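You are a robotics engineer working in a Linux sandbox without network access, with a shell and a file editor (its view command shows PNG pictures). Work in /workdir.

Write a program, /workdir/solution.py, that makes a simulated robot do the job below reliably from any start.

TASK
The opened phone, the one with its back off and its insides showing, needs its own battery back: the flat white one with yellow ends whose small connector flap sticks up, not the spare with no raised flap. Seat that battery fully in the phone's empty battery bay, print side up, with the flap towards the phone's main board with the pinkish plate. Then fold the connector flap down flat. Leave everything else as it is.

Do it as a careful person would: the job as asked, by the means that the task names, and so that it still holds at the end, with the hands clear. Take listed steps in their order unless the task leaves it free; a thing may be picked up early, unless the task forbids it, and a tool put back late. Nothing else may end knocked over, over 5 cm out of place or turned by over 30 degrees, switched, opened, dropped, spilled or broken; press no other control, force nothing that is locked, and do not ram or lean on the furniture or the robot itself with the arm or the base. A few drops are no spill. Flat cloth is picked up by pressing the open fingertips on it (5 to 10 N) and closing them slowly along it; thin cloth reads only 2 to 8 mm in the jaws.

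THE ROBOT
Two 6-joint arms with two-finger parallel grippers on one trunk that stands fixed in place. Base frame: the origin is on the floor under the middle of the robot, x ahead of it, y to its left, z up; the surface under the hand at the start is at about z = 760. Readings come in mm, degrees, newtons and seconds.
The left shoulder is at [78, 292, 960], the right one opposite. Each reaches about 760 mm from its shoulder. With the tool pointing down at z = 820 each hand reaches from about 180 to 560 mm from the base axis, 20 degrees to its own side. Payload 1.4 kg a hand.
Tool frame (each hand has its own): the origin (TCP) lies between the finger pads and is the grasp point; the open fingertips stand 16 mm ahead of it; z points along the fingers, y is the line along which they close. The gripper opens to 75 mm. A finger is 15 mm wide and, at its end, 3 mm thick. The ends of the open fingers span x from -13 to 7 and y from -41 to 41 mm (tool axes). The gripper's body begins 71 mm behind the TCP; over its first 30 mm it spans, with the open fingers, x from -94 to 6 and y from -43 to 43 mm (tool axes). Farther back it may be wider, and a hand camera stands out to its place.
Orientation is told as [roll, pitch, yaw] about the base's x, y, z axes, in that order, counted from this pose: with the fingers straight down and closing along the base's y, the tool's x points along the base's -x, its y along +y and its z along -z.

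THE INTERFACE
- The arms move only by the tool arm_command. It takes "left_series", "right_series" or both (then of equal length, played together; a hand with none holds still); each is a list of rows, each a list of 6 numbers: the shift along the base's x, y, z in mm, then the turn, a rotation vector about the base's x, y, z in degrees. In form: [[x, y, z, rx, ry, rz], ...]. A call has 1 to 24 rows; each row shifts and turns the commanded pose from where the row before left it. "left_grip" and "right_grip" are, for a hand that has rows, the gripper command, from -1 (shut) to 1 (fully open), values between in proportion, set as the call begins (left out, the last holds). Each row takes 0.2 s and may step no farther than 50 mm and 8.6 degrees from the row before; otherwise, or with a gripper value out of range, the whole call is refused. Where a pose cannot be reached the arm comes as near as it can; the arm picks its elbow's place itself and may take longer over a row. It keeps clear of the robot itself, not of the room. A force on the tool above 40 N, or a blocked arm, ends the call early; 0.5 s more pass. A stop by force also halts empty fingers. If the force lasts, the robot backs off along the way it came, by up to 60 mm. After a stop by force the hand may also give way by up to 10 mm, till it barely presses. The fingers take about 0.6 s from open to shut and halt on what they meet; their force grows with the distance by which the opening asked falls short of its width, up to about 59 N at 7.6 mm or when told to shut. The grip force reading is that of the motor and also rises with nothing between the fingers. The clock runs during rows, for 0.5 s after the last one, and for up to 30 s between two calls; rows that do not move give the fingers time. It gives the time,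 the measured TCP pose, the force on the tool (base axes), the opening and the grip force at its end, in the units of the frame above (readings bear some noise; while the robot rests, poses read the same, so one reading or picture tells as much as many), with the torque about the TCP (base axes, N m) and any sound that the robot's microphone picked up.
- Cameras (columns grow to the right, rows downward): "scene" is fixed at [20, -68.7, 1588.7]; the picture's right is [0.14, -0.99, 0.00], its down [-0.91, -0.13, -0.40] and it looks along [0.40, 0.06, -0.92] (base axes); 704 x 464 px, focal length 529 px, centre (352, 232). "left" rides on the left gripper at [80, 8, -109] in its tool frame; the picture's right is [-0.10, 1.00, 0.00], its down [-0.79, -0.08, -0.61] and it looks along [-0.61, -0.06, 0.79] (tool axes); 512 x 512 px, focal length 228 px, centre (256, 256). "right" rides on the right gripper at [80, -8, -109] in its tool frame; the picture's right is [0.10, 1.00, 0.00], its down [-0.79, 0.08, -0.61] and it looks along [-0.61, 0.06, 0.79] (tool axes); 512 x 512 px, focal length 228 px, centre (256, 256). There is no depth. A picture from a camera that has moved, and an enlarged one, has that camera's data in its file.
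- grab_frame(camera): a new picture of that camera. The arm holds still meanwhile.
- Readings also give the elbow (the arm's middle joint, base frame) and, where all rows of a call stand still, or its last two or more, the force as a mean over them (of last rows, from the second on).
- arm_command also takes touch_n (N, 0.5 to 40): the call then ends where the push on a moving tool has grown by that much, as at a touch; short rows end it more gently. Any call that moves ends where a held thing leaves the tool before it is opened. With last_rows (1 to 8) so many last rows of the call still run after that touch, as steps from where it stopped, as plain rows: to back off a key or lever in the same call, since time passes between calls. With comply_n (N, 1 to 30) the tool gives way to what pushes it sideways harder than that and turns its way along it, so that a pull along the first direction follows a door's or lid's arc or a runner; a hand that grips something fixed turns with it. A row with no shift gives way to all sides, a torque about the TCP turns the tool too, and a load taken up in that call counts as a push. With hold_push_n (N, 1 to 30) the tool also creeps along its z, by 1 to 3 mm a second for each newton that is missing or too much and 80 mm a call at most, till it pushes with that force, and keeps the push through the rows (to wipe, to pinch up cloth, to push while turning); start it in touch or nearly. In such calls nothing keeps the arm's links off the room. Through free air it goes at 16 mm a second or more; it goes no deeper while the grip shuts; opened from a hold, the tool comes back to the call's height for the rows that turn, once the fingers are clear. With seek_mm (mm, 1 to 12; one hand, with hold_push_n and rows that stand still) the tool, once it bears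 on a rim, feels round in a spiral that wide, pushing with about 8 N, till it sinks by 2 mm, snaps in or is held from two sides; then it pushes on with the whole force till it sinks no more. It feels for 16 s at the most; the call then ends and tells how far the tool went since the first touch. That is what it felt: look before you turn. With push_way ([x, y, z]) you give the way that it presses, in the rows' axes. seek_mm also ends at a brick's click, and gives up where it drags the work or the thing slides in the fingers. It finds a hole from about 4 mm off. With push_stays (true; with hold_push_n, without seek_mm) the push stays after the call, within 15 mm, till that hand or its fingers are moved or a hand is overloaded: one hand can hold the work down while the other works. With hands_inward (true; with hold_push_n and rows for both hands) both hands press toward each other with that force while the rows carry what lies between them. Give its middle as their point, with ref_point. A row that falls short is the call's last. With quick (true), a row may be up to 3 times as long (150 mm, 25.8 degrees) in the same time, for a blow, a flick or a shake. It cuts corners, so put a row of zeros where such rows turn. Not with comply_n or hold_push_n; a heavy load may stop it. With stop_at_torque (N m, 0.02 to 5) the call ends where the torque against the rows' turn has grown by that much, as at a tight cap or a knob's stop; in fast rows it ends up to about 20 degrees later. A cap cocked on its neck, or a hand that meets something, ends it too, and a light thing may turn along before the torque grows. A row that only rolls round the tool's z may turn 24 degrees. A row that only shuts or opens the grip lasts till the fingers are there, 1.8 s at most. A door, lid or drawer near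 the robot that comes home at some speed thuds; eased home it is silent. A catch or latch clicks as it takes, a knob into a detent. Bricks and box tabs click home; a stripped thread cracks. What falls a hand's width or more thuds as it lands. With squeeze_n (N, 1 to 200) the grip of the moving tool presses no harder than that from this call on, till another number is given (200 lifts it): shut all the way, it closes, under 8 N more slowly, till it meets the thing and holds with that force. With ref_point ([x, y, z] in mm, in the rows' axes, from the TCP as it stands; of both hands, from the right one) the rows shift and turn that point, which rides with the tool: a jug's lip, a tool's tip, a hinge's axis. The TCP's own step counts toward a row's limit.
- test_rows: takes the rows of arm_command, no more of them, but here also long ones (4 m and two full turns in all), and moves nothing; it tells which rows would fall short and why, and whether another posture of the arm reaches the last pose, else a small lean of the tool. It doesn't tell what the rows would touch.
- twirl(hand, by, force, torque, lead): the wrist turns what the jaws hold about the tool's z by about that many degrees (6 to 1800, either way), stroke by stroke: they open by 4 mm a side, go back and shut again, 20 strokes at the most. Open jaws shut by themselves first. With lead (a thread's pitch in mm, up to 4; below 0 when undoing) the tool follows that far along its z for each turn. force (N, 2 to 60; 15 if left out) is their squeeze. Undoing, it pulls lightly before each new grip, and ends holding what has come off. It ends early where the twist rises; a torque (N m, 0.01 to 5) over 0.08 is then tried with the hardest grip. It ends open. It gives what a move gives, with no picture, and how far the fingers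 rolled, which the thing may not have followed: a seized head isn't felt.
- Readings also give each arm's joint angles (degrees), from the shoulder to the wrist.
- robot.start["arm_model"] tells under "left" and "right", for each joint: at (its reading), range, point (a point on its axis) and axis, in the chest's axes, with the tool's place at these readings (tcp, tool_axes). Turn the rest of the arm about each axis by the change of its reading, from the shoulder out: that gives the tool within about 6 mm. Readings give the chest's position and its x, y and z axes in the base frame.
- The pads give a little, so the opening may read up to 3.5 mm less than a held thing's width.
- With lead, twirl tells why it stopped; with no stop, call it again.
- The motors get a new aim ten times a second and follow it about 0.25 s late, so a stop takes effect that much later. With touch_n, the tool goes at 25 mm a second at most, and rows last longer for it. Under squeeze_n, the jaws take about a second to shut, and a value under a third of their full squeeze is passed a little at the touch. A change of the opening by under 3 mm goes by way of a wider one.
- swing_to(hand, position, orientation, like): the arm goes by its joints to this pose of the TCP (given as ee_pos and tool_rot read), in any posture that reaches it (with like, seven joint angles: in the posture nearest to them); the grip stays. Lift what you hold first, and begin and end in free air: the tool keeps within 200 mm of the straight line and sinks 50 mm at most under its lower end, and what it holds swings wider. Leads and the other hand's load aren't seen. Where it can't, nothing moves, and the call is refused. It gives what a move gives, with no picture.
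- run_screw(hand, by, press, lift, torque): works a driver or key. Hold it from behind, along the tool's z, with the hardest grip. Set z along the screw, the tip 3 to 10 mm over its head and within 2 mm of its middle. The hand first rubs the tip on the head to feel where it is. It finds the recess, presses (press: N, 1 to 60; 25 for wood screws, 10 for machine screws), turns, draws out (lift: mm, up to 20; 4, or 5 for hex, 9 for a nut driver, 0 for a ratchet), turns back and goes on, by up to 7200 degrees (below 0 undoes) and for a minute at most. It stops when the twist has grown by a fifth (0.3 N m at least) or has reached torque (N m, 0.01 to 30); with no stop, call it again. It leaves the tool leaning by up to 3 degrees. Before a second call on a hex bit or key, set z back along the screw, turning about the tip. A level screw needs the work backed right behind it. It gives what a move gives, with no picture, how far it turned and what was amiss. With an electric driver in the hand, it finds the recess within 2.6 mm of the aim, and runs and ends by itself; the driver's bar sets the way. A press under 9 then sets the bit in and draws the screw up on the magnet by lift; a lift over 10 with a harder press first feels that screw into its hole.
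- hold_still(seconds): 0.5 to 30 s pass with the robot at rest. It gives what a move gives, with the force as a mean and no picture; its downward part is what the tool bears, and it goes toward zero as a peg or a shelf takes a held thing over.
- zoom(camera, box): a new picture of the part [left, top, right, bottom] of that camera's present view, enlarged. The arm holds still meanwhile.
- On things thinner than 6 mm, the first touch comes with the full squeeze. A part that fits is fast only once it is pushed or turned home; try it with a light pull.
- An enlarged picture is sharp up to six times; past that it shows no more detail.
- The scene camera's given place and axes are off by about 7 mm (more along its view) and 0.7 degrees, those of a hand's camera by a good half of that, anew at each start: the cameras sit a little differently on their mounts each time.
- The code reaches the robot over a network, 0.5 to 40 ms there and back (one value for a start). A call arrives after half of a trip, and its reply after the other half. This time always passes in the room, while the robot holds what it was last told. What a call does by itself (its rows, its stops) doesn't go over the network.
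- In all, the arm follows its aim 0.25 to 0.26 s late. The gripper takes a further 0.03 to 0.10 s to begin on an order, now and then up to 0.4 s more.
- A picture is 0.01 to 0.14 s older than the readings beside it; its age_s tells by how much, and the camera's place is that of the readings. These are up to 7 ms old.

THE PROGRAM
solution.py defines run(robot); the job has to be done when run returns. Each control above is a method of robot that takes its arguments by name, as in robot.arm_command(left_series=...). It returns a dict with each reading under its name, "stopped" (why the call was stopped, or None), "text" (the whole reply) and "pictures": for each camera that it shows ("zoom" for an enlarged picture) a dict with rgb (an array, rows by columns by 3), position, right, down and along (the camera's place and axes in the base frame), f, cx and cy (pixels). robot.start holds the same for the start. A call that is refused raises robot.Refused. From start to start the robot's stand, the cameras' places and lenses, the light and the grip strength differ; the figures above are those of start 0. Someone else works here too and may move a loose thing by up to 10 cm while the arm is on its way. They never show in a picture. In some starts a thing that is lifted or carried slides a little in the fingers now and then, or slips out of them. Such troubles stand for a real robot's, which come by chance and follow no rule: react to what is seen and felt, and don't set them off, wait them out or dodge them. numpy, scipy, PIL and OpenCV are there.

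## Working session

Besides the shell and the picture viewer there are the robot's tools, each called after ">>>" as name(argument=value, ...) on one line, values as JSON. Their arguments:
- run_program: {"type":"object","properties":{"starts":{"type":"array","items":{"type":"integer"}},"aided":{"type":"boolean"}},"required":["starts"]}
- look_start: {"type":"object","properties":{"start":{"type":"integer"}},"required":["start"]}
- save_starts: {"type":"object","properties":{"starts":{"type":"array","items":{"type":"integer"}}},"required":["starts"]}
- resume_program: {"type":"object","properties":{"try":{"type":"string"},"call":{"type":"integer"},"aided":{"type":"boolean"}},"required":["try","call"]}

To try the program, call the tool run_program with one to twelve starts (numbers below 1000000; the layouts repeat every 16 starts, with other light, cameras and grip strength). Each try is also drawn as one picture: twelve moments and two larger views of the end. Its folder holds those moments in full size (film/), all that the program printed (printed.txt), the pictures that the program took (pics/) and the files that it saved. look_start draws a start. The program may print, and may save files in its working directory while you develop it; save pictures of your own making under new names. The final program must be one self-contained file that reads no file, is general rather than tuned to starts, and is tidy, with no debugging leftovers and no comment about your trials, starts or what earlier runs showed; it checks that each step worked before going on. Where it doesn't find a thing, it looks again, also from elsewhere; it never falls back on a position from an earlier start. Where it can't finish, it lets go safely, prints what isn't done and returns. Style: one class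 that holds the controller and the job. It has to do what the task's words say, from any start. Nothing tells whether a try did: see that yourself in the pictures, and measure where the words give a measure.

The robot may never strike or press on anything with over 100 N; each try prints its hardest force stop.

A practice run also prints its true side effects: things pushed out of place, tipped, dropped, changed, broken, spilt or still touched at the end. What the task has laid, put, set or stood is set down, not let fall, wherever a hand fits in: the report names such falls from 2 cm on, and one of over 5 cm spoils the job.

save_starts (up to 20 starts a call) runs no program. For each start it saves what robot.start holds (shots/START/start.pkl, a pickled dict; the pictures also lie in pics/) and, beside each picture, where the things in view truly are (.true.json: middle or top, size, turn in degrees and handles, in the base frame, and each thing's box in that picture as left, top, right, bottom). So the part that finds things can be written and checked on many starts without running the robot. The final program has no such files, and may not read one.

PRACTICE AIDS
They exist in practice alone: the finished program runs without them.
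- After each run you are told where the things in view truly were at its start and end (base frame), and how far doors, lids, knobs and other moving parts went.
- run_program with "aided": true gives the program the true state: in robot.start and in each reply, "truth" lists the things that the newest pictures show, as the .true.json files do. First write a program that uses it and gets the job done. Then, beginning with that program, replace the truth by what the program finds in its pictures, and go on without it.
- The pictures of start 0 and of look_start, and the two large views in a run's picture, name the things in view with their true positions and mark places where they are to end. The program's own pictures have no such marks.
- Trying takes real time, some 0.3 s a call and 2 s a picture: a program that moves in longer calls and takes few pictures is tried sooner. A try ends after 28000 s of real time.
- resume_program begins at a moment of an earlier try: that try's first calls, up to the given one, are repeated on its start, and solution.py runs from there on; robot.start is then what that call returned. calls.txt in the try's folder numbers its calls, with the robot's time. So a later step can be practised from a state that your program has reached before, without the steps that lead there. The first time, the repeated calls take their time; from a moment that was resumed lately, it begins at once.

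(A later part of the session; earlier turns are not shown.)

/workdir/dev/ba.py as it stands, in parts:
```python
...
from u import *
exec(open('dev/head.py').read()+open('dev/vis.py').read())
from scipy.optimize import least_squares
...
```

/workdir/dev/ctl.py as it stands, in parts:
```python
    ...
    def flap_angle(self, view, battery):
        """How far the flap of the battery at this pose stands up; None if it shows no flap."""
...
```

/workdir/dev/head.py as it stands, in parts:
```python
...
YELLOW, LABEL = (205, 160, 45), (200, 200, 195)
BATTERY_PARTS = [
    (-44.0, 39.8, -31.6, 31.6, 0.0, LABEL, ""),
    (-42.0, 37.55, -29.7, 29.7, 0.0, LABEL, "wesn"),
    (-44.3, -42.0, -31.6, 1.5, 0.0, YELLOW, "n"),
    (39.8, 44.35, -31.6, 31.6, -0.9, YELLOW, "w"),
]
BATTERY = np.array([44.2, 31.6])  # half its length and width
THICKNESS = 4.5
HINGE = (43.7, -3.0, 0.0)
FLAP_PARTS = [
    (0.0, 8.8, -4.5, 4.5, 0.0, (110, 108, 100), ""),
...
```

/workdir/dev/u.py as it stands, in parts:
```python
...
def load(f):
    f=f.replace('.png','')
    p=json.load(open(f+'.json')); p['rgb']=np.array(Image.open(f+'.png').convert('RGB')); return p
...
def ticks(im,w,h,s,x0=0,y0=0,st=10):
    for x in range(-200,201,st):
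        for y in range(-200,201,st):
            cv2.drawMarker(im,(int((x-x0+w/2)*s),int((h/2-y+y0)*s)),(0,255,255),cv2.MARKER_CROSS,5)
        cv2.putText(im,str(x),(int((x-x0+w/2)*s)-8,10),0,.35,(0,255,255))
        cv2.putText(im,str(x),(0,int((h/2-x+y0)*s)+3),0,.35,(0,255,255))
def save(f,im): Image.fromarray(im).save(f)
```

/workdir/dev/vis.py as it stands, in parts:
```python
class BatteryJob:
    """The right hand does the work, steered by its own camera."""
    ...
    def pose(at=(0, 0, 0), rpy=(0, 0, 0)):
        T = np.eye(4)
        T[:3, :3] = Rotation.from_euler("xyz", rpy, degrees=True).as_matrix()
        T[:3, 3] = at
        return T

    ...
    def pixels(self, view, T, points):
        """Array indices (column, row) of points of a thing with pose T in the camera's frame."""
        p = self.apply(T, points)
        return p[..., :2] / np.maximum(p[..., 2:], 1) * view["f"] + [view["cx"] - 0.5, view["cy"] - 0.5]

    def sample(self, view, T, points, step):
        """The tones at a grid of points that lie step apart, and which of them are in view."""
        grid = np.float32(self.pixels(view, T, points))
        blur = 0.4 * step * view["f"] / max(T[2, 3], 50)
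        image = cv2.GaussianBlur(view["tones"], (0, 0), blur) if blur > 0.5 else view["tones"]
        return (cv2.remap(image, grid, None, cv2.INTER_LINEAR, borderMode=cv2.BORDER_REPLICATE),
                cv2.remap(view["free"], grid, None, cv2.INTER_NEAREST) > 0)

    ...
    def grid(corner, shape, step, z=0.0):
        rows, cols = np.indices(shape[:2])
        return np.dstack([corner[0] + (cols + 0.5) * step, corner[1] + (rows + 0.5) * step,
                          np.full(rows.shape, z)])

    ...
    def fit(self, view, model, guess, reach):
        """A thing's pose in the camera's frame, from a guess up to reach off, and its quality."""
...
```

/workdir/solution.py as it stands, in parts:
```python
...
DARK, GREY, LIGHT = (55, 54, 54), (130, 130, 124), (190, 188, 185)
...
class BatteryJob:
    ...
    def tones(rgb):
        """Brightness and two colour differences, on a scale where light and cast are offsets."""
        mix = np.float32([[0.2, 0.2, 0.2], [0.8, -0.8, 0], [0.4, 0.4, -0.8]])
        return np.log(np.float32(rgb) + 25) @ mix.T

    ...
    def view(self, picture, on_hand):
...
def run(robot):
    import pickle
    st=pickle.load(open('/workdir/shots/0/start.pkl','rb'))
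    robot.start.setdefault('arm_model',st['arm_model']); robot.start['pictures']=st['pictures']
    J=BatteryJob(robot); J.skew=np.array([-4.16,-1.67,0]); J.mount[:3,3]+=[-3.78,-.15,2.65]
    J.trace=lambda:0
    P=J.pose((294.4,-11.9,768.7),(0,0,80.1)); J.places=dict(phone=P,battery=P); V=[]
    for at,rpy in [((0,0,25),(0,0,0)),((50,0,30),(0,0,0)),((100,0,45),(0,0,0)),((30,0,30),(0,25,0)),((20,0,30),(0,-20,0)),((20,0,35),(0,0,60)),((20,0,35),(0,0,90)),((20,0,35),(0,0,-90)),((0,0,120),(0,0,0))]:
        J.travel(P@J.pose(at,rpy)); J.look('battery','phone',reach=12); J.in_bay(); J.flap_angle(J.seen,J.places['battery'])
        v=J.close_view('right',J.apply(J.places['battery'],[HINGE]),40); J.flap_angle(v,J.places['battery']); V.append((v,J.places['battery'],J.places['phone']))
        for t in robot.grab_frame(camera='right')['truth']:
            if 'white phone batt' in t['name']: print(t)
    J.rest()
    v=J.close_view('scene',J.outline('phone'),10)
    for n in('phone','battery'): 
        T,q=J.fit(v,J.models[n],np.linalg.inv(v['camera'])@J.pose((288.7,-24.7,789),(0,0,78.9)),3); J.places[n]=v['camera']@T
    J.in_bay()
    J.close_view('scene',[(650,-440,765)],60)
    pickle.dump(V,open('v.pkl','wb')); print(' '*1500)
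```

```bash
cd /workdir && cut -c1-220 runs/007_start0/printed.txt | head -150
```

```text
    . 3.6 [ 263.53 -191.32  980.2     0.29   -0.12    0.17] lag [-3.5 -0.4 -0.2] [3.5, 0.2, 1.8] 75.1 0.1 
    . 4.5 [ 261.93 -217.24  989.2     0.17   -0.11   -0.  ] lag [-1.9 -2.7  0.8] [1.4, 1.5, 1.8] 75.1 0.0 
 match scene phone 0.8 [293.04 -22.25 775.     0.     0.    78.  ]
  fit phone 12 0.94 [288.71 -24.24 789.04   0.22   0.07  78.86]
 match scene battery 0.84 [451.06 -38.22 775.     0.     0.    12.  ]
  fit battery 12 1.0 [440.87 -38.73 794.3    1.41   0.41  15.74]
  flap 28 0.84
    . 11.7 [260.57 -25.57 956.6    0.19  -0.41  78.52] lag [-0.5  1.5 -2.1] [-0.7, -2.9, -1.2] 75.1 0.1 
    . 13.4 [290.11 -21.16 860.29  -0.17  -0.91  78.82] lag [-1.  -2.8 -5.8] [-0.7, -0.4, 2.0] 75.1 0.1 
  fit phone 24 0.93 [291.99  -2.42 765.61   2.25  -3.75  80.11]
mount 0.7 [-3.78 -0.15  2.65] [-0.33  0.12 -0.09  0.02 -0.03 -0.16]
  fit phone 6 0.95 [291.12  -6.05 768.22   2.37  -3.81  80.01]
skew [-4.16 -1.67  0.  ] [293.81 -12.77 767.43   0.    -0.    80.09]
    . 16.0 [290.08 -21.25 860.19  -2.54   2.85  78.74] lag [-1.  -2.7 -5.7] [0.2, 0.7, 1.5] 75.1 0.0 
lean 0 [np.float64(15.486762065559446)]
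    . 19.1 [442.93 -38.46 854.28   1.14  -0.22  16.38] lag [-1.1 -1.5 -4.5] [-7.6, -3.6, -1.5] 75.1 0.0 
  fit battery 24 1.0 [449.74 -30.88 783.19   1.18  -1.41  17.01]
lean 0 [np.float64(17.632803944166824)]
    . 21.2 [447.24 -35.34 817.38   1.45  -0.73  16.25] lag [-1.   0.3 -3. ] [-7.3, -3.2, -0.3] 75.1 0.2 
    . 22.1 [450.16 -31.72 812.78   1.64  -1.61  16.52] lag [-2.4 -0.4 -8. ] [-0.4, -1.0, 1.8] 75.1 0.1 
    . 23.1 [449.01 -31.89 805.28   1.43  -1.38  16.79] lag [-1.8 -0.  -6.9] [-2.0, -2.1, 1.3] 75.1 0.0 
  fit battery 6 1.0 [447.51 -29.39 782.53   1.07  -1.71  17.47]
    . 24.4 [448.39 -30.38 793.67   1.02  -1.56  17.21] lag [-2.3  0.1 -7.3] [-4.2, -1.8, 1.3] 75.1 0.1 
    . 25.1 [448.21 -30.18 788.97   1.04  -1.66  17.33] lag [-2.8  0.5 -6.6] [3.7, 1.8, 1.0] 75.1 0.0 
  fit battery 6 1.0 [447.1  -29.32 783.08   1.    -1.76  17.44]
    . 26.3 [447.21 -29.28 781.57   1.04  -1.66  17.41] lag [-2.5  0.2 -6.3] [0.6, 1.3, 1.4] 75.1 0.1 
    . 27.0 [448.16 -29.03 781.17   1.12  -1.84  17.41] lag [-3.5  0.1 -7.9] [-0.1, -0.2, 1.1] 75.1 0.1 
    . 27.7 [447.88 -28.83 780.17   1.13  -1.96  17.45] lag [-3.8 -0.2 -8.5] [5.0, 1.4, 3.7] 75.1 0.1 
    . 28.5 [447.78 -28.63 779.87   1.14  -1.94  17.54] lag [-4.2 -0.7 -9.2] [6.4, 4.0, 3.8] 75.1 0.0 
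    . 29.3 [447.14 -28.87 779.77   1.02  -1.74  17.54] lag [-4.  -0.8 -9.9] [-8.9, -6.7, 2.8] 75.1 0.2 
    . 30.0 [447.46 -28.46 779.97   1.04  -1.83  17.54] lag [ -4.2  -1.5 -10.8] [-0.8, 0.6, 3.0] 75.1 0.1 
    . 30.7 [447.66 -28.66 779.77   1.04  -1.83  17.54] lag [ -4.6  -1.8 -11.4] [-0.1, -0.6, 4.1] 75.1 0.1 
    . 31.4 [447.56 -28.56 779.67   1.04  -1.83  17.54] lag [ -4.8  -2.2 -12. ] [3.2, 1.0, 4.0] 75.1 0.1 
    . 32.2 [447.66 -28.86 779.47   1.04  -1.83  17.54] lag [ -5.1  -2.4 -12.4] [5.9, 3.8, 4.1] 75.1 0.1 
  fit battery 3 1.0 [446.51 -29.29 782.31   0.89  -2.02  17.43]
before grip [ 1.12  0.02 -2.89  0.14  0.17  0.09]
    . 35.1 [446.91 -27.89 779.57   1.32  -1.73  17.54] lag [ -4.4  -3.3 -12.5] [2.7, 1.9, 4.4] 63.5 21.7 
  fit battery 3 1.0 [446.1  -28.12 782.37   1.12  -2.35  17.56]
gripped [ 0.72 -0.08 -2.83  0.21  0.61 -0.04]
    . 37.4 [444.28 -29.79 790.77   1.25  -0.86  17.34] lag [2.4 1.8 6.8] [-3.3, -1.6, -2.5] 63.5 21.9 
  fit battery 3 1.0 [443.51 -30.   793.57   1.02  -1.47  17.38]
lifted [ 0.73 -0.08 -2.81  0.22  0.61 -0.04]
    . 40.8 [292.54 -13.58 787.32   0.91   1.09  79.43] lag [1.3 1.4 5.1] [3.5, 3.2, -1.0] 63.5 21.4 
  fit battery 3 1.0 [292.37 -14.33 790.22   0.68   0.48  79.46]
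  fit phone 3 0.88 [292.91 -10.86 768.46  -0.27  -0.23  80.32]
held [ 0.79 -0.07 -2.89  0.21  0.6  -0.03]
in bay [-3.43 -0.15 21.78  0.95  0.71 -0.86] [-2.2   1.59] [21.8  22.85 20.7  21.75]
    . 41.9 [293.27 -10.51 783.82   0.23   0.34  80.27] lag [0.9 0.8 2.2] [1.2, 0.7, -0.3] 63.5 22.1 
    . 42.6 [294.92  -8.32 782.81  -0.22  -0.08  80.5 ] lag [-0.8 -1.  -0.8] [-1.3, -3.6, 0.7] 63.5 22.0 
    . 43.4 [294.35  -8.2  781.11  -0.33  -0.17  80.5 ] lag [-1.5 -2.2 -2.5] [0.9, 0.2, 0.3] 63.5 21.8 
    . 44.1 [292.31 -10.85 778.01   0.05   0.41  80.44] lag [-0.4 -1.  -1.5] [-0.5, -1.8, 0.7] 63.5 21.9 
  fit battery 3 1.0 [292.11 -11.58 780.88  -0.15  -0.18  80.5 ]
  fit phone 3 0.92 [292.69 -11.06 768.04  -0.14  -0.17  80.37]
held [ 0.75 -0.08 -2.87  0.21  0.6  -0.04]
in bay [-0.56  0.46 12.84 -0.01 -0.    0.13] [1.07 1.84] [12.85 12.83 12.85 12.84]
    . 45.0 [292.08 -10.8  773.71   0.18   0.62  80.44] lag [ 0.2 -0.7 -2.3] [-2.0, -2.0, 1.0] 63.5 21.9 
    . 45.7 [293.68  -8.7  771.51  -0.13   0.22  80.44] lag [-0.7 -2.5 -2.3] [3.6, 2.7, 0.4] 63.5 21.7 
    . 46.5 [292.54 -10.55 769.41  -0.03   0.4   80.44] lag [-0.2 -1.8 -0.7] [-2.1, -3.5, 0.0] 63.5 22.2 
  fit battery 3 1.0 [292.32 -11.31 772.28  -0.25  -0.16  80.49]
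  fit phone 3 0.95 [292.6  -11.29 768.21  -0.1   -0.11  80.36]
held [ 0.78 -0.08 -2.87  0.22  0.58 -0.03]
in bay [-0.06  0.27  4.08 -0.16 -0.05  0.13] [1.57 2.03] [4.12 3.95 4.2  4.03]
    . 48.5 [292.84 -10.75 769.41  -0.03   0.4   80.44] lag [-0.5 -1.6 -0.7] [-0.8, -2.0, 0.0] 72.5 0.1 
  fit battery 3 1.0 [292.65 -11.54 766.82  -0.28   0.11  80.48]
  fit phone 3 0.94 [292.93 -11.51 768.16  -0.07  -0.1   80.35]
in bay [-0.08  0.27 -1.34 -0.2   0.2   0.13] [1.55 2.02] [-1.07 -1.3  -1.38 -1.61]
    . 50.2 [290.94 -13.37 787.81   0.55   1.31  80.34] lag [1.7 2.4 6.6] [0.0, 0.5, -1.8] 72.5 0.0 
  fit battery 3 1.0 [292.64 -11.55 767.19  -0.12   0.06  80.35]
  fit phone 3 0.95 [292.91 -11.57 768.77   0.03  -0.13  80.2 ]
in bay [-0.03  0.27 -1.58 -0.16  0.18  0.15] [1.59 2.01] [-1.35 -1.52 -1.63 -1.81]
    . 55.6 [292.1  -12.2  791.31   0.34   1.04  80.33] lag [0.6 1.3 3.1] [1.5, 2.2, -0.9] 0.0 18.4 
lean 0 [np.float64(35.63707372367919)]
    . 56.5 [292.88 -10.97 786.61  -0.15   0.1   80.39] lag [0.3 0.6 0.7] [2.1, 2.2, -0.4] 0.0 19.0 
    . 57.2 [293.66 -10.27 784.51  -0.35  -0.29  80.39] lag [-0.6 -0.4 -1. ] [1.1, 1.2, -0.3] 0.0 18.7 
    . 58.0 [293.16 -10.77 783.22  -0.35  -0.29  80.39] lag [-0.8 -0.8 -2. ] [1.9, 2.1, 0.6] 0.0 18.4 
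  fit battery 3 1.0 [293.21 -11.31 766.98  -0.34  -0.06  80.44]
  fit phone 3 0.98 [293.46 -11.32 768.52  -0.16  -0.26  80.3 ]
    . 59.0 [293.33 -11.69 780.91  -0.25  -0.17  80.27] lag [-0.9 -0.2 -4.1] [1.0, 1.9, 0.8] 0.0 18.8 
    . 59.7 [293.6   -9.52 779.32  -0.45  -0.47  80.39] lag [-1.2 -2.  -5.2] [-0.5, -0.1, 1.3] 0.0 18.6 
    . 60.4 [292.14 -11.46 775.91  -0.35   0.03  80.56] lag [-0.1 -1.4 -3.5] [-2.1, -4.0, 1.4] 0.0 18.8 
    . 61.1 [292.62 -11.95 776.01  -0.23   0.01  80.39] lag [ 0.2 -0.8 -2.8] [1.4, 1.7, 0.0] 0.0 19.1 
    . 61.8 [293.25 -11.   775.71  -0.33  -0.17  80.5 ] lag [-0.1 -1.4 -5. ] [0.2, -0.5, 2.7] 0.0 19.1 
    . 62.6 [293.89 -10.45 773.41  -0.46  -0.38  80.5 ] lag [-0.8 -2.  -5.2] [1.0, 0.9, 1.3] 0.0 19.2 
    . 63.3 [292.5  -12.56 768.61  -0.24   0.41  80.44] lag [ 0.2 -0.6 -2.9] [-2.8, -4.0, 0.4] 0.0 19.0 
    . 64.0 [293.24 -11.15 767.91  -0.35  -0.    80.5 ] lag [-0.2 -1.3 -4.7] [1.0, 0.6, 3.2] 0.0 18.9  heard: snap
    . 64.7 [293.67 -11.36 767.71  -0.44   0.02  80.5 ] lag [-0.6 -1.1 -7. ] [-0.8, -0.6, 2.8] 0.0 18.8 
    . 65.4 [293.67 -11.36 767.51  -0.44   0.02  80.5 ] lag [-0.6 -1.1 -9.3] [-1.3, -1.5, 4.4] 0.0 18.8 
    . 66.1 [293.47 -11.16 767.51  -0.44   0.02  80.5 ] lag [ -0.4  -1.3 -11.8] [-0.8, -0.9, 5.9] 0.0 18.4 
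    . 66.9 [293.37 -11.06 767.21  -0.44   0.02  80.5 ] lag [ -0.3  -1.4 -14. ] [-0.3, 0.0, 7.3] 0.0 18.6 
pressed 0.23260414018659503
  fit battery 3 1.0 [293.48 -10.43 765.95  -0.37  -0.09  80.4 ]
  fit phone 3 0.97 [293.44 -11.37 767.15  -0.15  -0.26  80.25]
at [-0.64 -0.    1.26 -0.07  0.12  0.08]
    . 68.9 [290.79 -14.61 782.91   0.06   1.01  80.44] lag [2.4 3.3 6.3] [-1.3, -2.3, -0.9] 0.0 19.2 
  fit battery 3 1.0 [293.18 -10.88 767.26  -0.28   0.08  80.35]
  fit phone 3 0.96 [293.12 -11.83 768.59  -0.1   -0.16  80.2 ]
in bay [ 0.94  0.11 -1.33 -0.18  0.24  0.15] [0.67 2.18] [-1.04 -1.25 -1.42 -1.62]
    . 71.0 [304.53  24.2  790.72  -0.87  -0.97  80.34] lag [-1.5  1.4 -2.7] [-2.9, -4.8, 0.7] 0.0 19.1 
    . 71.9 [304.49  34.05 784.32  -0.46  -0.38  80.5 ] lag [-1.5  1.  -2.9] [-5.7, -8.6, 1.1] 0.0 18.6 
    . 72.6 [304.75  36.27 781.81  -0.34  -0.06  80.56] lag [-1.8  1.2 -2.6] [-3.5, -5.3, -0.4] 0.0 19.1 
  fit battery 3 1.0 [293.64 -10.71 766.91   0.02   0.13  80.54]
  fit phone 3 0.91 [293.68 -11.3  768.26   0.08  -0.06  80.39]
    . 73.5 [304.78  37.   778.01  -0.1    0.22  80.68] lag [-1.8  1.5 -2.3] [-2.2, -4.4, 1.0] 0.0 18.4 
    . 74.2 [304.24  36.95 776.41  -0.01   0.46  80.68] lag [-1.3  2.  -3.2] [-1.4, -3.9, 0.5] 0.0 19.5 
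    . 75.0 [304.74  37.15 774.91  -0.01   0.46  80.68] lag [-1.5  2.2 -4.2] [-2.1, -4.4, 2.0] 0.0 18.5 
    . 75.7 [305.81  39.74 774.02  -0.18  -0.28  80.21] lag [-2.5  0.1 -5.8] [-1.5, -2.1, 1.4] 0.0 19.0 
    . 76.4 [305.74  40.69 772.62  -0.25  -0.48  80.28] lag [-2.9 -1.7 -6.9] [0.3, -0.4, 1.0] 0.0 18.9 
    . 77.1 [305.23  40.41 770.62  -0.25  -0.17  80.5 ] lag [-2.9 -3.  -7.4] [-0.7, -2.3, 3.1] 0.0 19.1 
    . 77.8 [305.63  40.43 770.32  -0.24  -0.28  80.5 ] lag [-3.5 -4.3 -9.6] [2.2, 1.4, 2.5] 0.0 18.9 
    . 78.6 [306.    39.74 769.62  -0.15  -0.27  80.27] lag [ -4.4  -4.9 -11.4] [-2.5, -3.2, 3.4] 0.0 18.7  heard: thud
    . 79.3 [305.93  39.73 769.42  -0.24  -0.28  80.5 ] lag [ -4.9  -5.8 -13.7] [-2.5, -3.9, 5.3] 0.0 18.2 
    . 80.0 [306.03  40.06 769.42  -0.23  -0.39  80.5 ] lag [ -5.6  -7.1 -16.2] [1.2, 2.6, 6.6] 0.0 18.5 
pressed 2.6157767813785995
  fit battery 3 1.0 [294.62 -11.01 766.38   0.07   0.01  80.49]
  fit phone 3 0.9 [294.67 -11.6  767.59   0.14  -0.26  80.31]
at [52.25 -2.81  3.06 -0.31 -0.39  0.  ]
    . 82.1 [304.59  37.46 784.91   0.17   0.42  80.44] lag [1.3 2.4 6.5] [-0.7, -1.6, -2.0] 0.0 18.5 
    . 84.2 [304.68  37.63 786.41   0.16   0.53  80.44] lag [1.2 2.2 5. ] [-0.1, 0.8, -1.0] 74.5 0.0 
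    . 85.4 [293.78 -11.99 788.01   0.15   0.62  80.27] lag [0.8 0.8 3.9] [4.6, 7.0, -2.3] 74.5 0.1 
  fit battery 3 1.0 [294.47 -10.98 767.4   -0.24  -0.08  80.27]
  fit phone 3 0.94 [294.41 -11.91 768.72  -0.18  -0.31  80.13]
in bay [ 0.92  0.1  -1.33 -0.05  0.23  0.14] [0.7  2.19] [-1.13 -1.19 -1.47 -1.53]
  flap 10 0.68
    . 87.3 [291.9  -14.99 852.01   0.63   1.41  80.22] lag [1.7 2.8 8. ] [-0.8, 0.6, -2.0] 74.5 0.1 
    . 89.7 [259.77 -14.99 975.43  -0.17   0.52  40.41] lag [ 0.1 -0.1  4.6] [-0.8, -0.9, -2.5] 74.5 0.0 
    . 92.0 [ 261.88 -219.56  988.76   -0.06   -0.17    0.17] lag [-1.8 -0.5  1.2] [3.9, 1.9, 3.1] 74.5 0.1 
{'name': 'opened phone', 'centre': [300.0, -14.0, 766.0], 'size': [164.0, 76.0, 8.0], 'yaw': -101.0, 'tilt': 0, 'foot_top_z': [762.0, 770.0]}
{'name': 'battery connector', 'centre': [311.0, 26.0, 771.0], 'handles': [[311.0, 28.0, 771.0]], 'moves': 'turns', 'axis': [0.98, -0.19, 0.0], 'pivot': [310.0, 21.0, 770.0], 'now': -0.4, 'shut_open': [0.0, 70.0]}
                                                                                                                                                                                                                            
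```

View /workdir/start0/pics/000_scene.png

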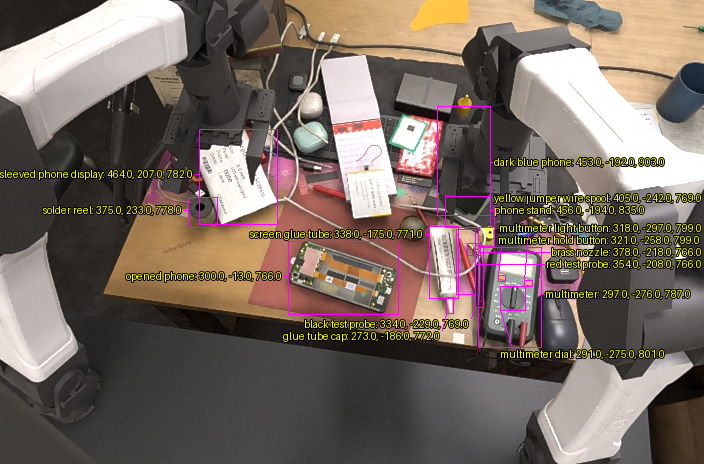

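```bash
cd /workdir && ls -lt dev | head -40; grep -l "b64encode" dev/*.py; python3 -c "
import pickle
v,T,p=pickle.load(open('dev/bat.pkl','rb'))
print(len(v),[ (x['rgb'].shape,x['f']) for x in v]); print(v[0].keys()); print([t[:3,3] for t in T]); print(p)"
```

```text
total 45184
-rw-r--r-- 1 agent agent     1340 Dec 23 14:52 e5.py
-rw-r--r-- 1 agent agent      837 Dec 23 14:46 t1.py
-rw-r--r-- 1 agent agent    19418 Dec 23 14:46 ctl.py
-rw-r--r-- 1 agent agent     5586 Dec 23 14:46 head.py
-rw-r--r-- 1 agent agent    13160 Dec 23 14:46 vis.py
-rw-r--r-- 1 agent agent      570 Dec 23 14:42 bf.py
-rw-r--r-- 1 agent agent     1465 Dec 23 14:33 e4.py
-rw-r--r-- 1 agent agent     1838 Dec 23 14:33 print.py
-rw-r--r-- 1 agent agent      893 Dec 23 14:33 bp.py
-rw-r--r-- 1 agent agent 46145648 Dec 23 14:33 bat.pkl
-rw-r--r-- 1 agent agent     1614 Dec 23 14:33 bb.py
-rw-r--r-- 1 agent agent     8927 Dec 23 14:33 phone.pkl
-rw-r--r-- 1 agent agent     3941 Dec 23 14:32 ba.py
-rw-r--r-- 1 agent agent     2305 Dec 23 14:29 f1.py
-rw-r--r-- 1 agent agent      868 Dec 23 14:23 e3.py
-rw-r--r-- 1 agent agent     1187 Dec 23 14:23 kin.py
-rw-r--r-- 1 agent agent     1448 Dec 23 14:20 e2.py
-rw-r--r-- 1 agent agent     2903 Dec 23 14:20 base.py
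-rw-r--r-- 1 agent agent     1254 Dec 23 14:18 u.py
-rw-r--r-- 1 agent agent      984 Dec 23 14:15 e1.py
dev/bp.py
11 [((512, 512, 3), 531.8), ((512, 512, 3), 531.8), ((512, 512, 3), 531.8), ((512, 512, 3), 531.8), ((512, 512, 3), 531.8), ((512, 512, 3), 531.8), ((512, 512, 3), 531.8), ((512, 512, 3), 531.8), ((512, 512, 3), 835.6), ((512, 512, 3), 649.9), ((512, 512, 3), 835.6)]
dict_keys(['position', 'right', 'down', 'along', 'f', 'cx', 'cy', 'age_s', 'rgb', 'camera', 'tones', 'free'])
[array([  7.06515477, -37.97091258, 205.43619698]), array([  6.10366984, -14.76167698, 167.76594975]), array([  9.74227752,  -0.42263622, 201.17581304]), array([ 10.41573732, -39.44847329, 159.19306503]), array([ 12.34730741, -32.18771029, 145.52735662]), array([ -3.00544157,  -4.13200015, 194.32251921]), array([-10.05103104, -16.25636434, 181.72040943]), array([-12.14497202, -23.8592428 , 178.21118026]), array([  8.3697952 , -82.81665785, 286.52922312]), array([ 12.03752196, -27.82795094, 249.86611949]), array([ 24.89233702,  48.25515162, 314.31709612])]
[[np.float64(-44.3), np.float64(40.0), np.float64(-31.8), np.float64(31.8), np.float64(0.0), (200, 200, 195), ''], [np.float64(-41.99999997849403), np.float64(37.5509843651303), np.float64(-29.69999826885114), np.float64(29.699998258509666), np.float64(-6.051927134486525e-09), (200, 200, 195), 'wesn'], [np.float64(-44.5), np.float64(-41.972807409763945), np.float64(-32.0), np.float64(1.5098296834705804), np.float64(-0.02333536435859226), (215, 170, 50), 'en'], [np.float64(39.78879831506673), np.float64(44.36193740183494), np.float64(-31.8), np.float64(31.8), np.float64(-0.9242433109374489), (215, 170, 50), 'we']]
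```

View /workdir/runs/007_start0/film.png

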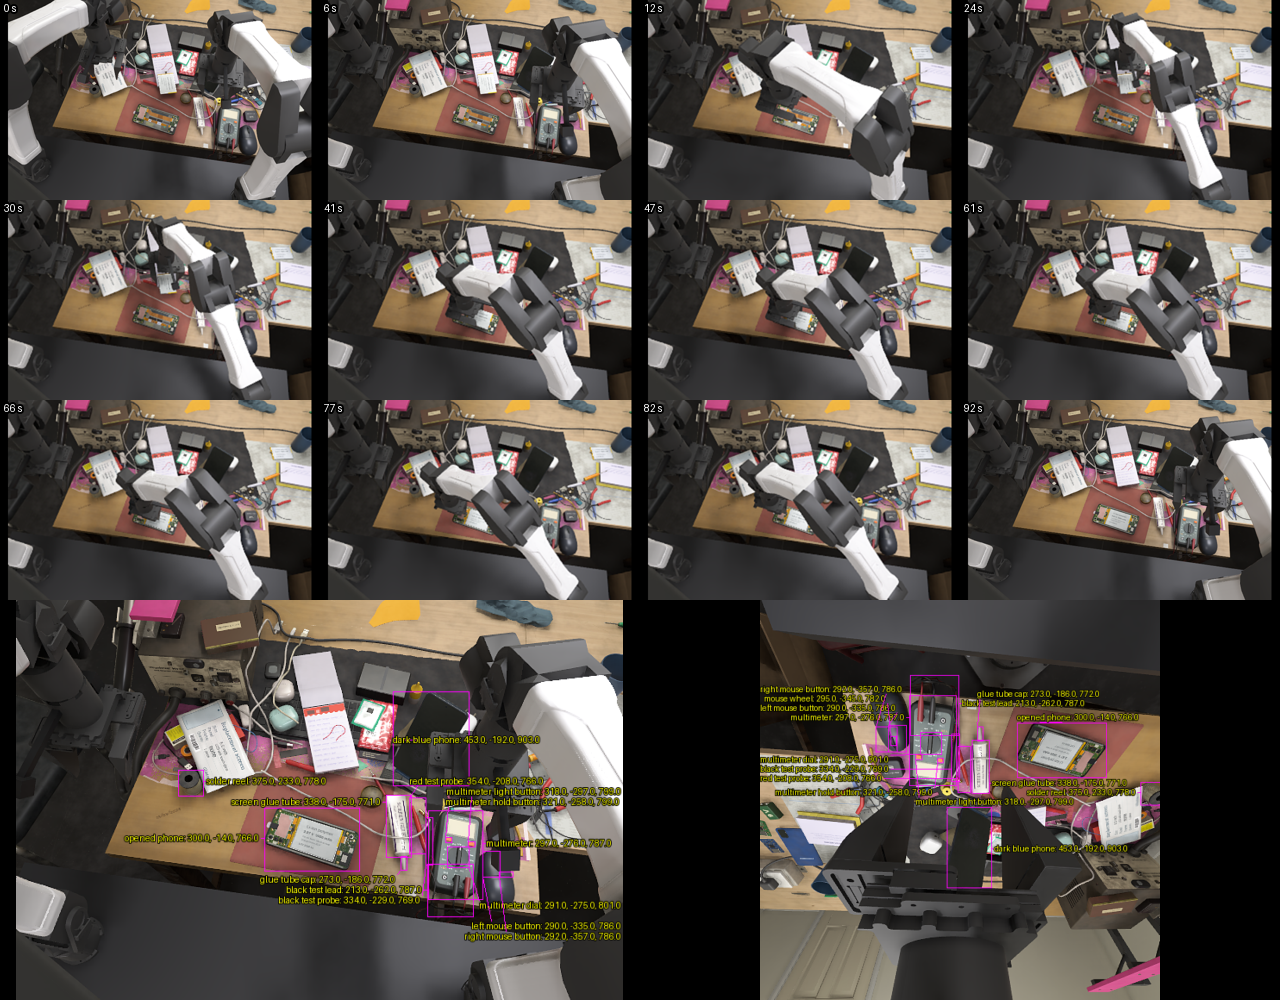

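```bash
cd /workdir && cat dev/bp.py; cat dev/bf.py; cat dev/bb.py
```

```text
exec(open('dev/ba.py').read().split("if __name__")[0])
import zlib,textwrap
V,Ts,parts=pickle.load(open('dev/bat.pkl','rb'))
def tex(v,T):
    a,fr=J.sample(v,T,J.grid((-32,-23),(184,240),.25),.1); a=a[...,0]
    bg=cv2.GaussianBlur(cv2.morphologyEx(cv2.GaussianBlur(a,(0,0),.7),cv2.MORPH_CLOSE,np.ones((9,9))),(0,0),2); d=bg-a
    return d/np.percentile(d,98.5)
A=np.median([tex(V[k],Ts[k]) for k in(1,3,4,5,6,7,10)],0)
bits=A>.38
ok,png=cv2.imencode('.png',np.uint8(bits*255),[cv2.IMWRITE_PNG_BILEVEL,1,cv2.IMWRITE_PNG_COMPRESSION,9]); print(len(png))
open('dev/print.py','w').write('# The lettering on the label: a one-bit PNG in steps of 0.25 mm from PRINT_CORNER.\nPRINT_CORNER = (-32.0, -23.0)\nPRINT_PNG = """\n'+'\n'.join(textwrap.wrap(base64.b64encode(png).decode(),100))+'\n"""\n')
save('pics/a.png',cv2.resize(np.uint8(np.clip(np.hstack([A,bits]),0,1)*255)[:,::-1],None,fx=2,fy=2))
exec(open('dev/ba.py').read().split("if __name__")[0])
V,Ts,parts=pickle.load(open('dev/bat.pkl','rb'))
H=J.pose((43.8,-3,0),(0,-40,0))
P=[(-3,16,-9,9,0,(200,190,205),''),(0,6,-3.5,3.5,0.1,DARK,'sn'),(5,9.5,-4.6,4.6,.5,(190,140,60),'sn'),(5,9.5,-2.8,2.8,.5,GREY,'wesn')]
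ims=[]
for v,T in zip(V,Ts):
    g=np.float32(J.pixels(v,T@H,J.grid((-4,-8),(16*15,20*15),1/15,0)))
    im=np.ascontiguousarray(cv2.remap(v['rgb'],g,None,cv2.INTER_CUBIC)[::-1]); ticks(im,20,16,15,6,0,5); ims.append(im)
del ims[4]
save('pics/a.png',np.vstack([np.hstack(ims[i:i+5]) for i in(0,5)]))
exec(open('dev/ba.py').read().split("if __name__")[0])
R='runs/004_start0/pics/'
v=J.view(load(R+'057_zoom'))
obj=np.array([(-44.5,-32,0),(-44.3,31.8,0),(44.5,31.8,0),(44.5,-31.8,0)],float); px=np.array([(166,123),(402,145),(346,391),(171,371)],float)
K=np.array([[v['f'],0,v['cx']],[0,v['f'],v['cy']],[0,0,1]])
ok,r,t=cv2.solvePnP(obj,px,K,None); T=np.eye(4); T[:3,:3]=cv2.Rodrigues(r)[0]; T[:3,3]=t.ravel()
m=J.build_model(BATTERY_PARTS,0)
m['paint']=J.sample(v,T,J.grid(m['corner'],m['paint'].shape,.25),.25)[0]
m['print']=dict(corner=np.array([-34.,-26]),z=0,paint=J.sample(v,T,J.grid((-34,-26),(208,272),.25),.25)[0])
V=[];Ts=[]
for f in [R+n+'_zoom' for n in('054','057','060','064','067','070','074','077')]+['runs/003_start0/pics/%s_zoom'%n for n in('009','012','018')]:
    v=J.view(load(f)); hidef(v)
    c=J.search(v,m,(447,-35,780),40,range(4,30,4))[0]
    T,q=J.fit(v,m,inv(v['camera'])@c[1],12); W=v['camera']@T; print(f[-8:],round(c[0],2),round(q,2),W[:3,3],J.angles(W))
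    if q>.5: V.append(v);Ts.append(T)
P=[BATTERY_PARTS[0],BATTERY_PARTS[1],BATTERY_PARTS[2],BATTERY_PARTS[3][:6]+('we',)]
parts=bundle(P,0,V,Ts,[({(1,4):1},0),({(1,2):1},-29.7),({(1,3):1},29.7),({(1,0):1},-42)],rounds=5)
ims=[]
for v,T in zip(V,Ts):
    W=v['camera']@T; print('#',W[:3,3],J.angles(W))
    g=np.float32(J.pixels(v,T,J.grid((-50,-36),(72*5,110*5),1/5,0)))
    im=np.ascontiguousarray(cv2.remap(v['rgb'],g,None,cv2.INTER_CUBIC)[::-1]); ticks(im,110,72,5,5,0); ims.append(im)
ims=(ims+ims)[:9]
save('pics/a.png',np.vstack([np.hstack(ims[i:i+3]) for i in(0,3,6)]))
pickle.dump((V,Ts,parts),open('dev/bat.pkl','wb'))
```

```bash
cd /workdir && cat > build.sh <<'E'
#!/bin/sh
# sh build.sh [final]
if [ "$1" = final ]; then cat dev/head.py dev/vis.py dev/ctl.py | grep -v '#DBG' > solution.py
else cat dev/head.py dev/vis.py dev/ctl.py $1 > solution.py; fi
python3 -m py_compile solution.py
E
sh build.sh; cat > dev/rescale.py <<'E'
import sys,pickle,textwrap,re; sys.path.insert(0,'.'); sys.path.insert(0,'dev')
from solution import *
from u import *
class Rb:
    start=pickle.load(open('shots/0/start.pkl','rb'))
J=BatteryJob(Rb())
V,Ts,parts=pickle.load(open('dev/bat.pkl','rb'))
S=0.9905
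def tex(v,T):
    T=T.copy(); T[:3,3]*=S
    a,fr=J.sample(v,T,J.grid((-32,-23),(184,240),.25),.1); a=a[...,0]
    bg=cv2.GaussianBlur(cv2.morphologyEx(cv2.GaussianBlur(a,(0,0),.7),cv2.MORPH_CLOSE,np.ones((9,9))),(0,0),2); d=bg-a
    return d/np.percentile(d,98.5)
A=np.median([tex(V[k],Ts[k]) for k in(1,3,4,5,6,7,10)],0)
bits=A>.38
ok,png=cv2.imencode('.png',np.uint8(bits*255),[cv2.IMWRITE_PNG_BILEVEL,1,cv2.IMWRITE_PNG_COMPRESSION,9]); print(len(png))
h=open('dev/head.py').read()
h=re.sub(r'PRINT_PNG = """.*?"""',lambda m:'PRINT_PNG = """\n'+'\n'.join(textwrap.wrap(base64.b64encode(png).decode(),100))+'\n"""',h,flags=re.S)
h=re.sub(r'BATTERY_PARTS = \[.*?HINGE = .*?\n','''BATTERY_PARTS = [
    (-43.6, 39.4, -31.5, 31.5, 0.0, LABEL, ""),
    (-41.6, 37.2, -29.42, 29.42, 0.0, LABEL, "wesn"),
    (-43.9, -41.6, -31.5, 1.5, 0.0, YELLOW, "n"),
    (39.4, 43.95, -31.5, 31.5, -0.9, YELLOW, "w"),
]
BATTERY = np.array([44.0, 31.75])  # half its length and width
THICKNESS = 4.3
HINGE = (43.3, -3.0, 0.0)
''',h,flags=re.S)
open('dev/head.py','w').write(h)
E
python3 dev/rescale.py; sh build.sh
cat > dev/t2.py <<'E'
import sys,pickle; sys.path.insert(0,'.'); sys.path.insert(0,'dev')
from solution import *
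from u import *
from numpy.linalg import inv
np.set_printoptions(precision=2,suppress=True,linewidth=200)
class Rb:
    start=pickle.load(open('shots/0/start.pkl','rb'))
J=BatteryJob(Rb())
V,Ts,parts=pickle.load(open('dev/bat.pkl','rb'))
ims=[]
def crop(v,T,a):
    g=np.float32(J.pixels(v,T@J.pose(HINGE,(0,-a,0)),J.grid((-6,-8),(16*12,22*12),1/12,0)))
    im=np.ascontiguousarray(cv2.remap(v['rgb'],g,None,cv2.INTER_CUBIC)[::-1]); ticks(im,22,16,12,5,0,5); ims.append(im)
for v,T in zip(V,Ts):
    T,q=J.fit(v,J.models['battery'],T,3); print(q,inv(T)[:3,3],end=' '); J.flap_angle(v,v['camera']@T); crop(v,T,40)
for v,B,P in pickle.load(open('runs/008_start0/v.pkl','rb')):
    T=inv(v['camera'])@B; T[:3,3]*=.9905
    print(inv(T)[:3,3],(inv(P)@v['camera']@T)[:3,3],end=' '); J.flap_angle(v,v['camera']@T); crop(v,T,0)
save('pics/a.png',np.vstack([np.hstack(ims[i:i+5]) for i in(0,5,10,15)]))
E
python3 dev/t2.py
```

```text
1260
1.0 [-88.72   4.76 187.04]   flap 30 0.83
1.0 [-84.72   1.95 143.87]   flap 34 0.84
1.0 [-155.19   -4.44  124.83]   flap 46 0.72
1.0 [-69.26   2.2  147.17]   flap 30 0.86
1.0 [-71.7    8.8  129.22]   flap -10 0.0
1.0 [-73.17 -53.53 169.9 ]   flap 28 0.8
1.0 [  2.2  -80.53 162.17]   flap -10 0.0
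1.0 [ 57.89 -56.32 159.18]   flap 42 0.62
1.0 [-121.78    9.68  268.77]   flap 24 0.87
1.0 [-124.27    6.82  215.62]   flap 30 0.8
1.0 [-225.62   -6.98  220.95]   flap 38 0.78
[-81.98  -8.82 152.1 ] [0.17 0.03 0.06]   flap 6 0.74
[-37.36 -10.74 162.87] [ 0.27  0.03 -0.05]   flap -8 0.75
[ 14.76  -7.77 177.07] [ 0.24  0.01 -0.04]   flap -2 0.8
[  8.4   -8.72 183.4 ] [ 0.25  0.02 -0.08]   flap -2 0.81
[-101.08   -6.43  113.11] [0.15 0.03 0.06]   flap 6 0.74
[-18.18 -81.89 164.76] [ 0.27 -0.02  0.06]   flap 10 0.75
[ 30.64 -88.57 158.44] [ 0.18  0.07 -0.13]   flap 4 0.78
[ 16.22  88.71 156.82] [ 0.23 -0.01 -0.1 ]   flap 6 0.73
[-85.57  -9.63 242.81] [0.17 0.06 0.21]   flap 0 0.74
```

View /workdir/pics/a.png

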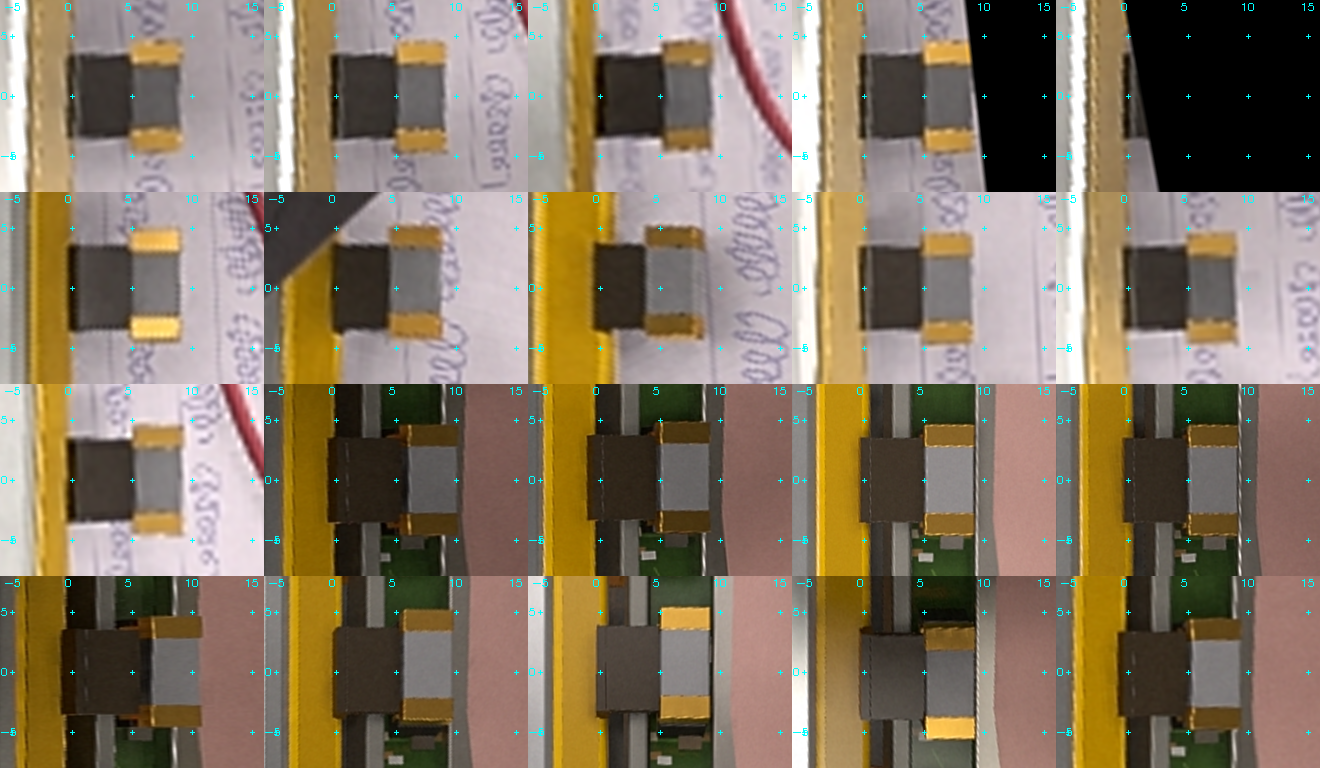

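```bash
cd /workdir && cat > dev/t3.py <<'E'
import sys,pickle; sys.path.insert(0,'.'); sys.path.insert(0,'dev')
from solution import *
from u import *
from numpy.linalg import inv
from scipy.optimize import minimize
np.set_printoptions(precision=2,suppress=True,linewidth=200)
class Rb:
    start=pickle.load(open('shots/0/start.pkl','rb'))
J=BatteryJob(Rb())
V,Ts,parts=pickle.load(open('dev/bat.pkl','rb'))
D=[]
for k,(v,T) in enumerate(zip(V,Ts)):
    T,q=J.fit(v,J.models['battery'],T,3)
    if k not in(3,4): D.append((v,T,40))
for v,B,P in pickle.load(open('runs/008_start0/v.pkl','rb')):
    T=inv(v['camera'])@B; T[:3,3]*=.9905; D.append((v,T,-.4))
v=J.view(load('runs/007_start0/pics/007_zoom'),False); T,q=J.fit(v,J.models['battery'],inv(v['camera'])@J.pose((440.87,-38.73,794.3),(0,0,15.7)),6); print(q,(v['camera']@T)[:3,3]); D.append((v,T,40))
def score(p,v,T,a):
    hx,hy,hz,x0,h,s=p
    parts=[(.3,x0-.3,-3.4,3.4,s,DARK),(x0,x0+4,-4.5,-2.8,h,(185,135,65)),(x0,x0+4,2.8,4.5,h,(185,135,65)),(x0,x0+4,-2.8,2.8,h,(120,120,120))]
    P=np.vstack([np.dstack([*np.meshgrid(np.linspace(q[0],q[1],26)[1::2],np.linspace(q[2],q[3],26)[1::2]),np.full((13,13),q[4])]) for q in parts])
    u=(np.arange(12)+.5)/12
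    P=np.vstack([np.dstack([*np.meshgrid(q[0]+u*(q[1]-q[0]),q[2]+u*(q[3]-q[2])),np.full((12,12),q[4])]) for q in parts])
    C=np.vstack([np.tile(J.tones(q[5]),(12,12,1)) for q in parts])
    t,f=J.sample(v,T@J.pose((hx,hy,hz),(0,-a,0)),P,.05)
    return cv2.matchTemplate(t,C,cv2.TM_CCOEFF_NORMED)[0,0]
r=minimize(lambda p:-np.mean([score(p,*d) for d in D]),[43.85,-3,.5,4.3,.9,0],method='Powell'); print(r.x,r.fun)
A=np.arange(-10,72,1)
for v,T,a in D:
    s=np.array([score(r.x,v,T,b) for b in A]); print(inv(T)[:3,3],a,A[s.argmax()],s.max().round(2),s[::10])
E
python3 dev/t3.py
```

```text
1.0 [436.59 -39.04 802.39]
[43.81 -3.04  0.51  4.28  0.99  0.52] -0.87350863
[-88.72   4.76 187.04] 40 14 0.89 [0.76 0.86 0.89 0.88 0.87 0.87 0.84 0.76 0.61]
[-84.72   1.95 143.87] 40 22 0.91 [0.61 0.79 0.88 0.91 0.91 0.9  0.88 0.82 0.7 ]
[-155.19   -4.44  124.83] 40 33 0.87 [0.09 0.37 0.64 0.8  0.87 0.85 0.82 0.81 0.8 ]
[-73.17 -53.53 169.9 ] 40 38 0.87 [0.32 0.51 0.66 0.77 0.85 0.87 0.82 0.68 0.46]
[  2.2  -80.53 162.17] 40 40 0.91 [0.04 0.09 0.2  0.39 0.67 0.91 0.67 0.28 0.07]
[ 57.89 -56.32 159.18] 40 41 0.85 [0.11 0.14 0.21 0.33 0.57 0.84 0.53 0.11 0.11]
[-121.78    9.68  268.77] 40 9 0.91 [0.84 0.9  0.91 0.9  0.9  0.91 0.86 0.74 0.56]
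[-124.27    6.82  215.62] 40 17 0.89 [0.69 0.83 0.89 0.89 0.88 0.88 0.85 0.76 0.62]
[-225.62   -6.98  220.95] 40 29 0.89 [0.26 0.59 0.78 0.87 0.89 0.88 0.87 0.85 0.76]
[-81.98  -8.82 152.1 ] -0.4 -5 0.86 [0.83 0.85 0.74 0.67 0.63 0.63 0.66 0.71 0.74]
[-37.36 -10.74 162.87] -0.4 50 0.8 [0.74 0.7  0.64 0.62 0.65 0.71 0.8  0.74 0.55]
[ 14.76  -7.77 177.07] -0.4 0 0.92 [ 0.91  0.92  0.91  0.87  0.78  0.65  0.48  0.16 -0.09]
[  8.4   -8.72 183.4 ] -0.4 -5 0.9 [ 0.9   0.9   0.89  0.88  0.81  0.69  0.53  0.26 -0.09]
[-101.08   -6.43  113.11] -0.4 -3 0.91 [0.82 0.9  0.7  0.59 0.53 0.51 0.51 0.53 0.58]
[-18.18 -81.89 164.76] -0.4 -1 0.89 [ 0.73  0.89  0.63  0.36  0.13  0.01 -0.03 -0.04 -0.01]
[ 30.64 -88.57 158.44] -0.4 0 0.96 [ 0.72  0.96  0.66  0.32  0.03 -0.05 -0.02  0.1   0.18]
[ 16.22  88.71 156.82] -0.4 0 0.87 [ 0.61  0.87  0.64  0.3   0.   -0.07 -0.05  0.02  0.12]
[-85.57  -9.63 242.81] -0.4 -9 0.8 [0.8  0.77 0.7  0.66 0.66 0.7  0.73 0.67 0.51]
[-415.7   103.19  780.55] 40 40 0.91 [0.65 0.74 0.8  0.83 0.87 0.91 0.84 0.66 0.45]
```

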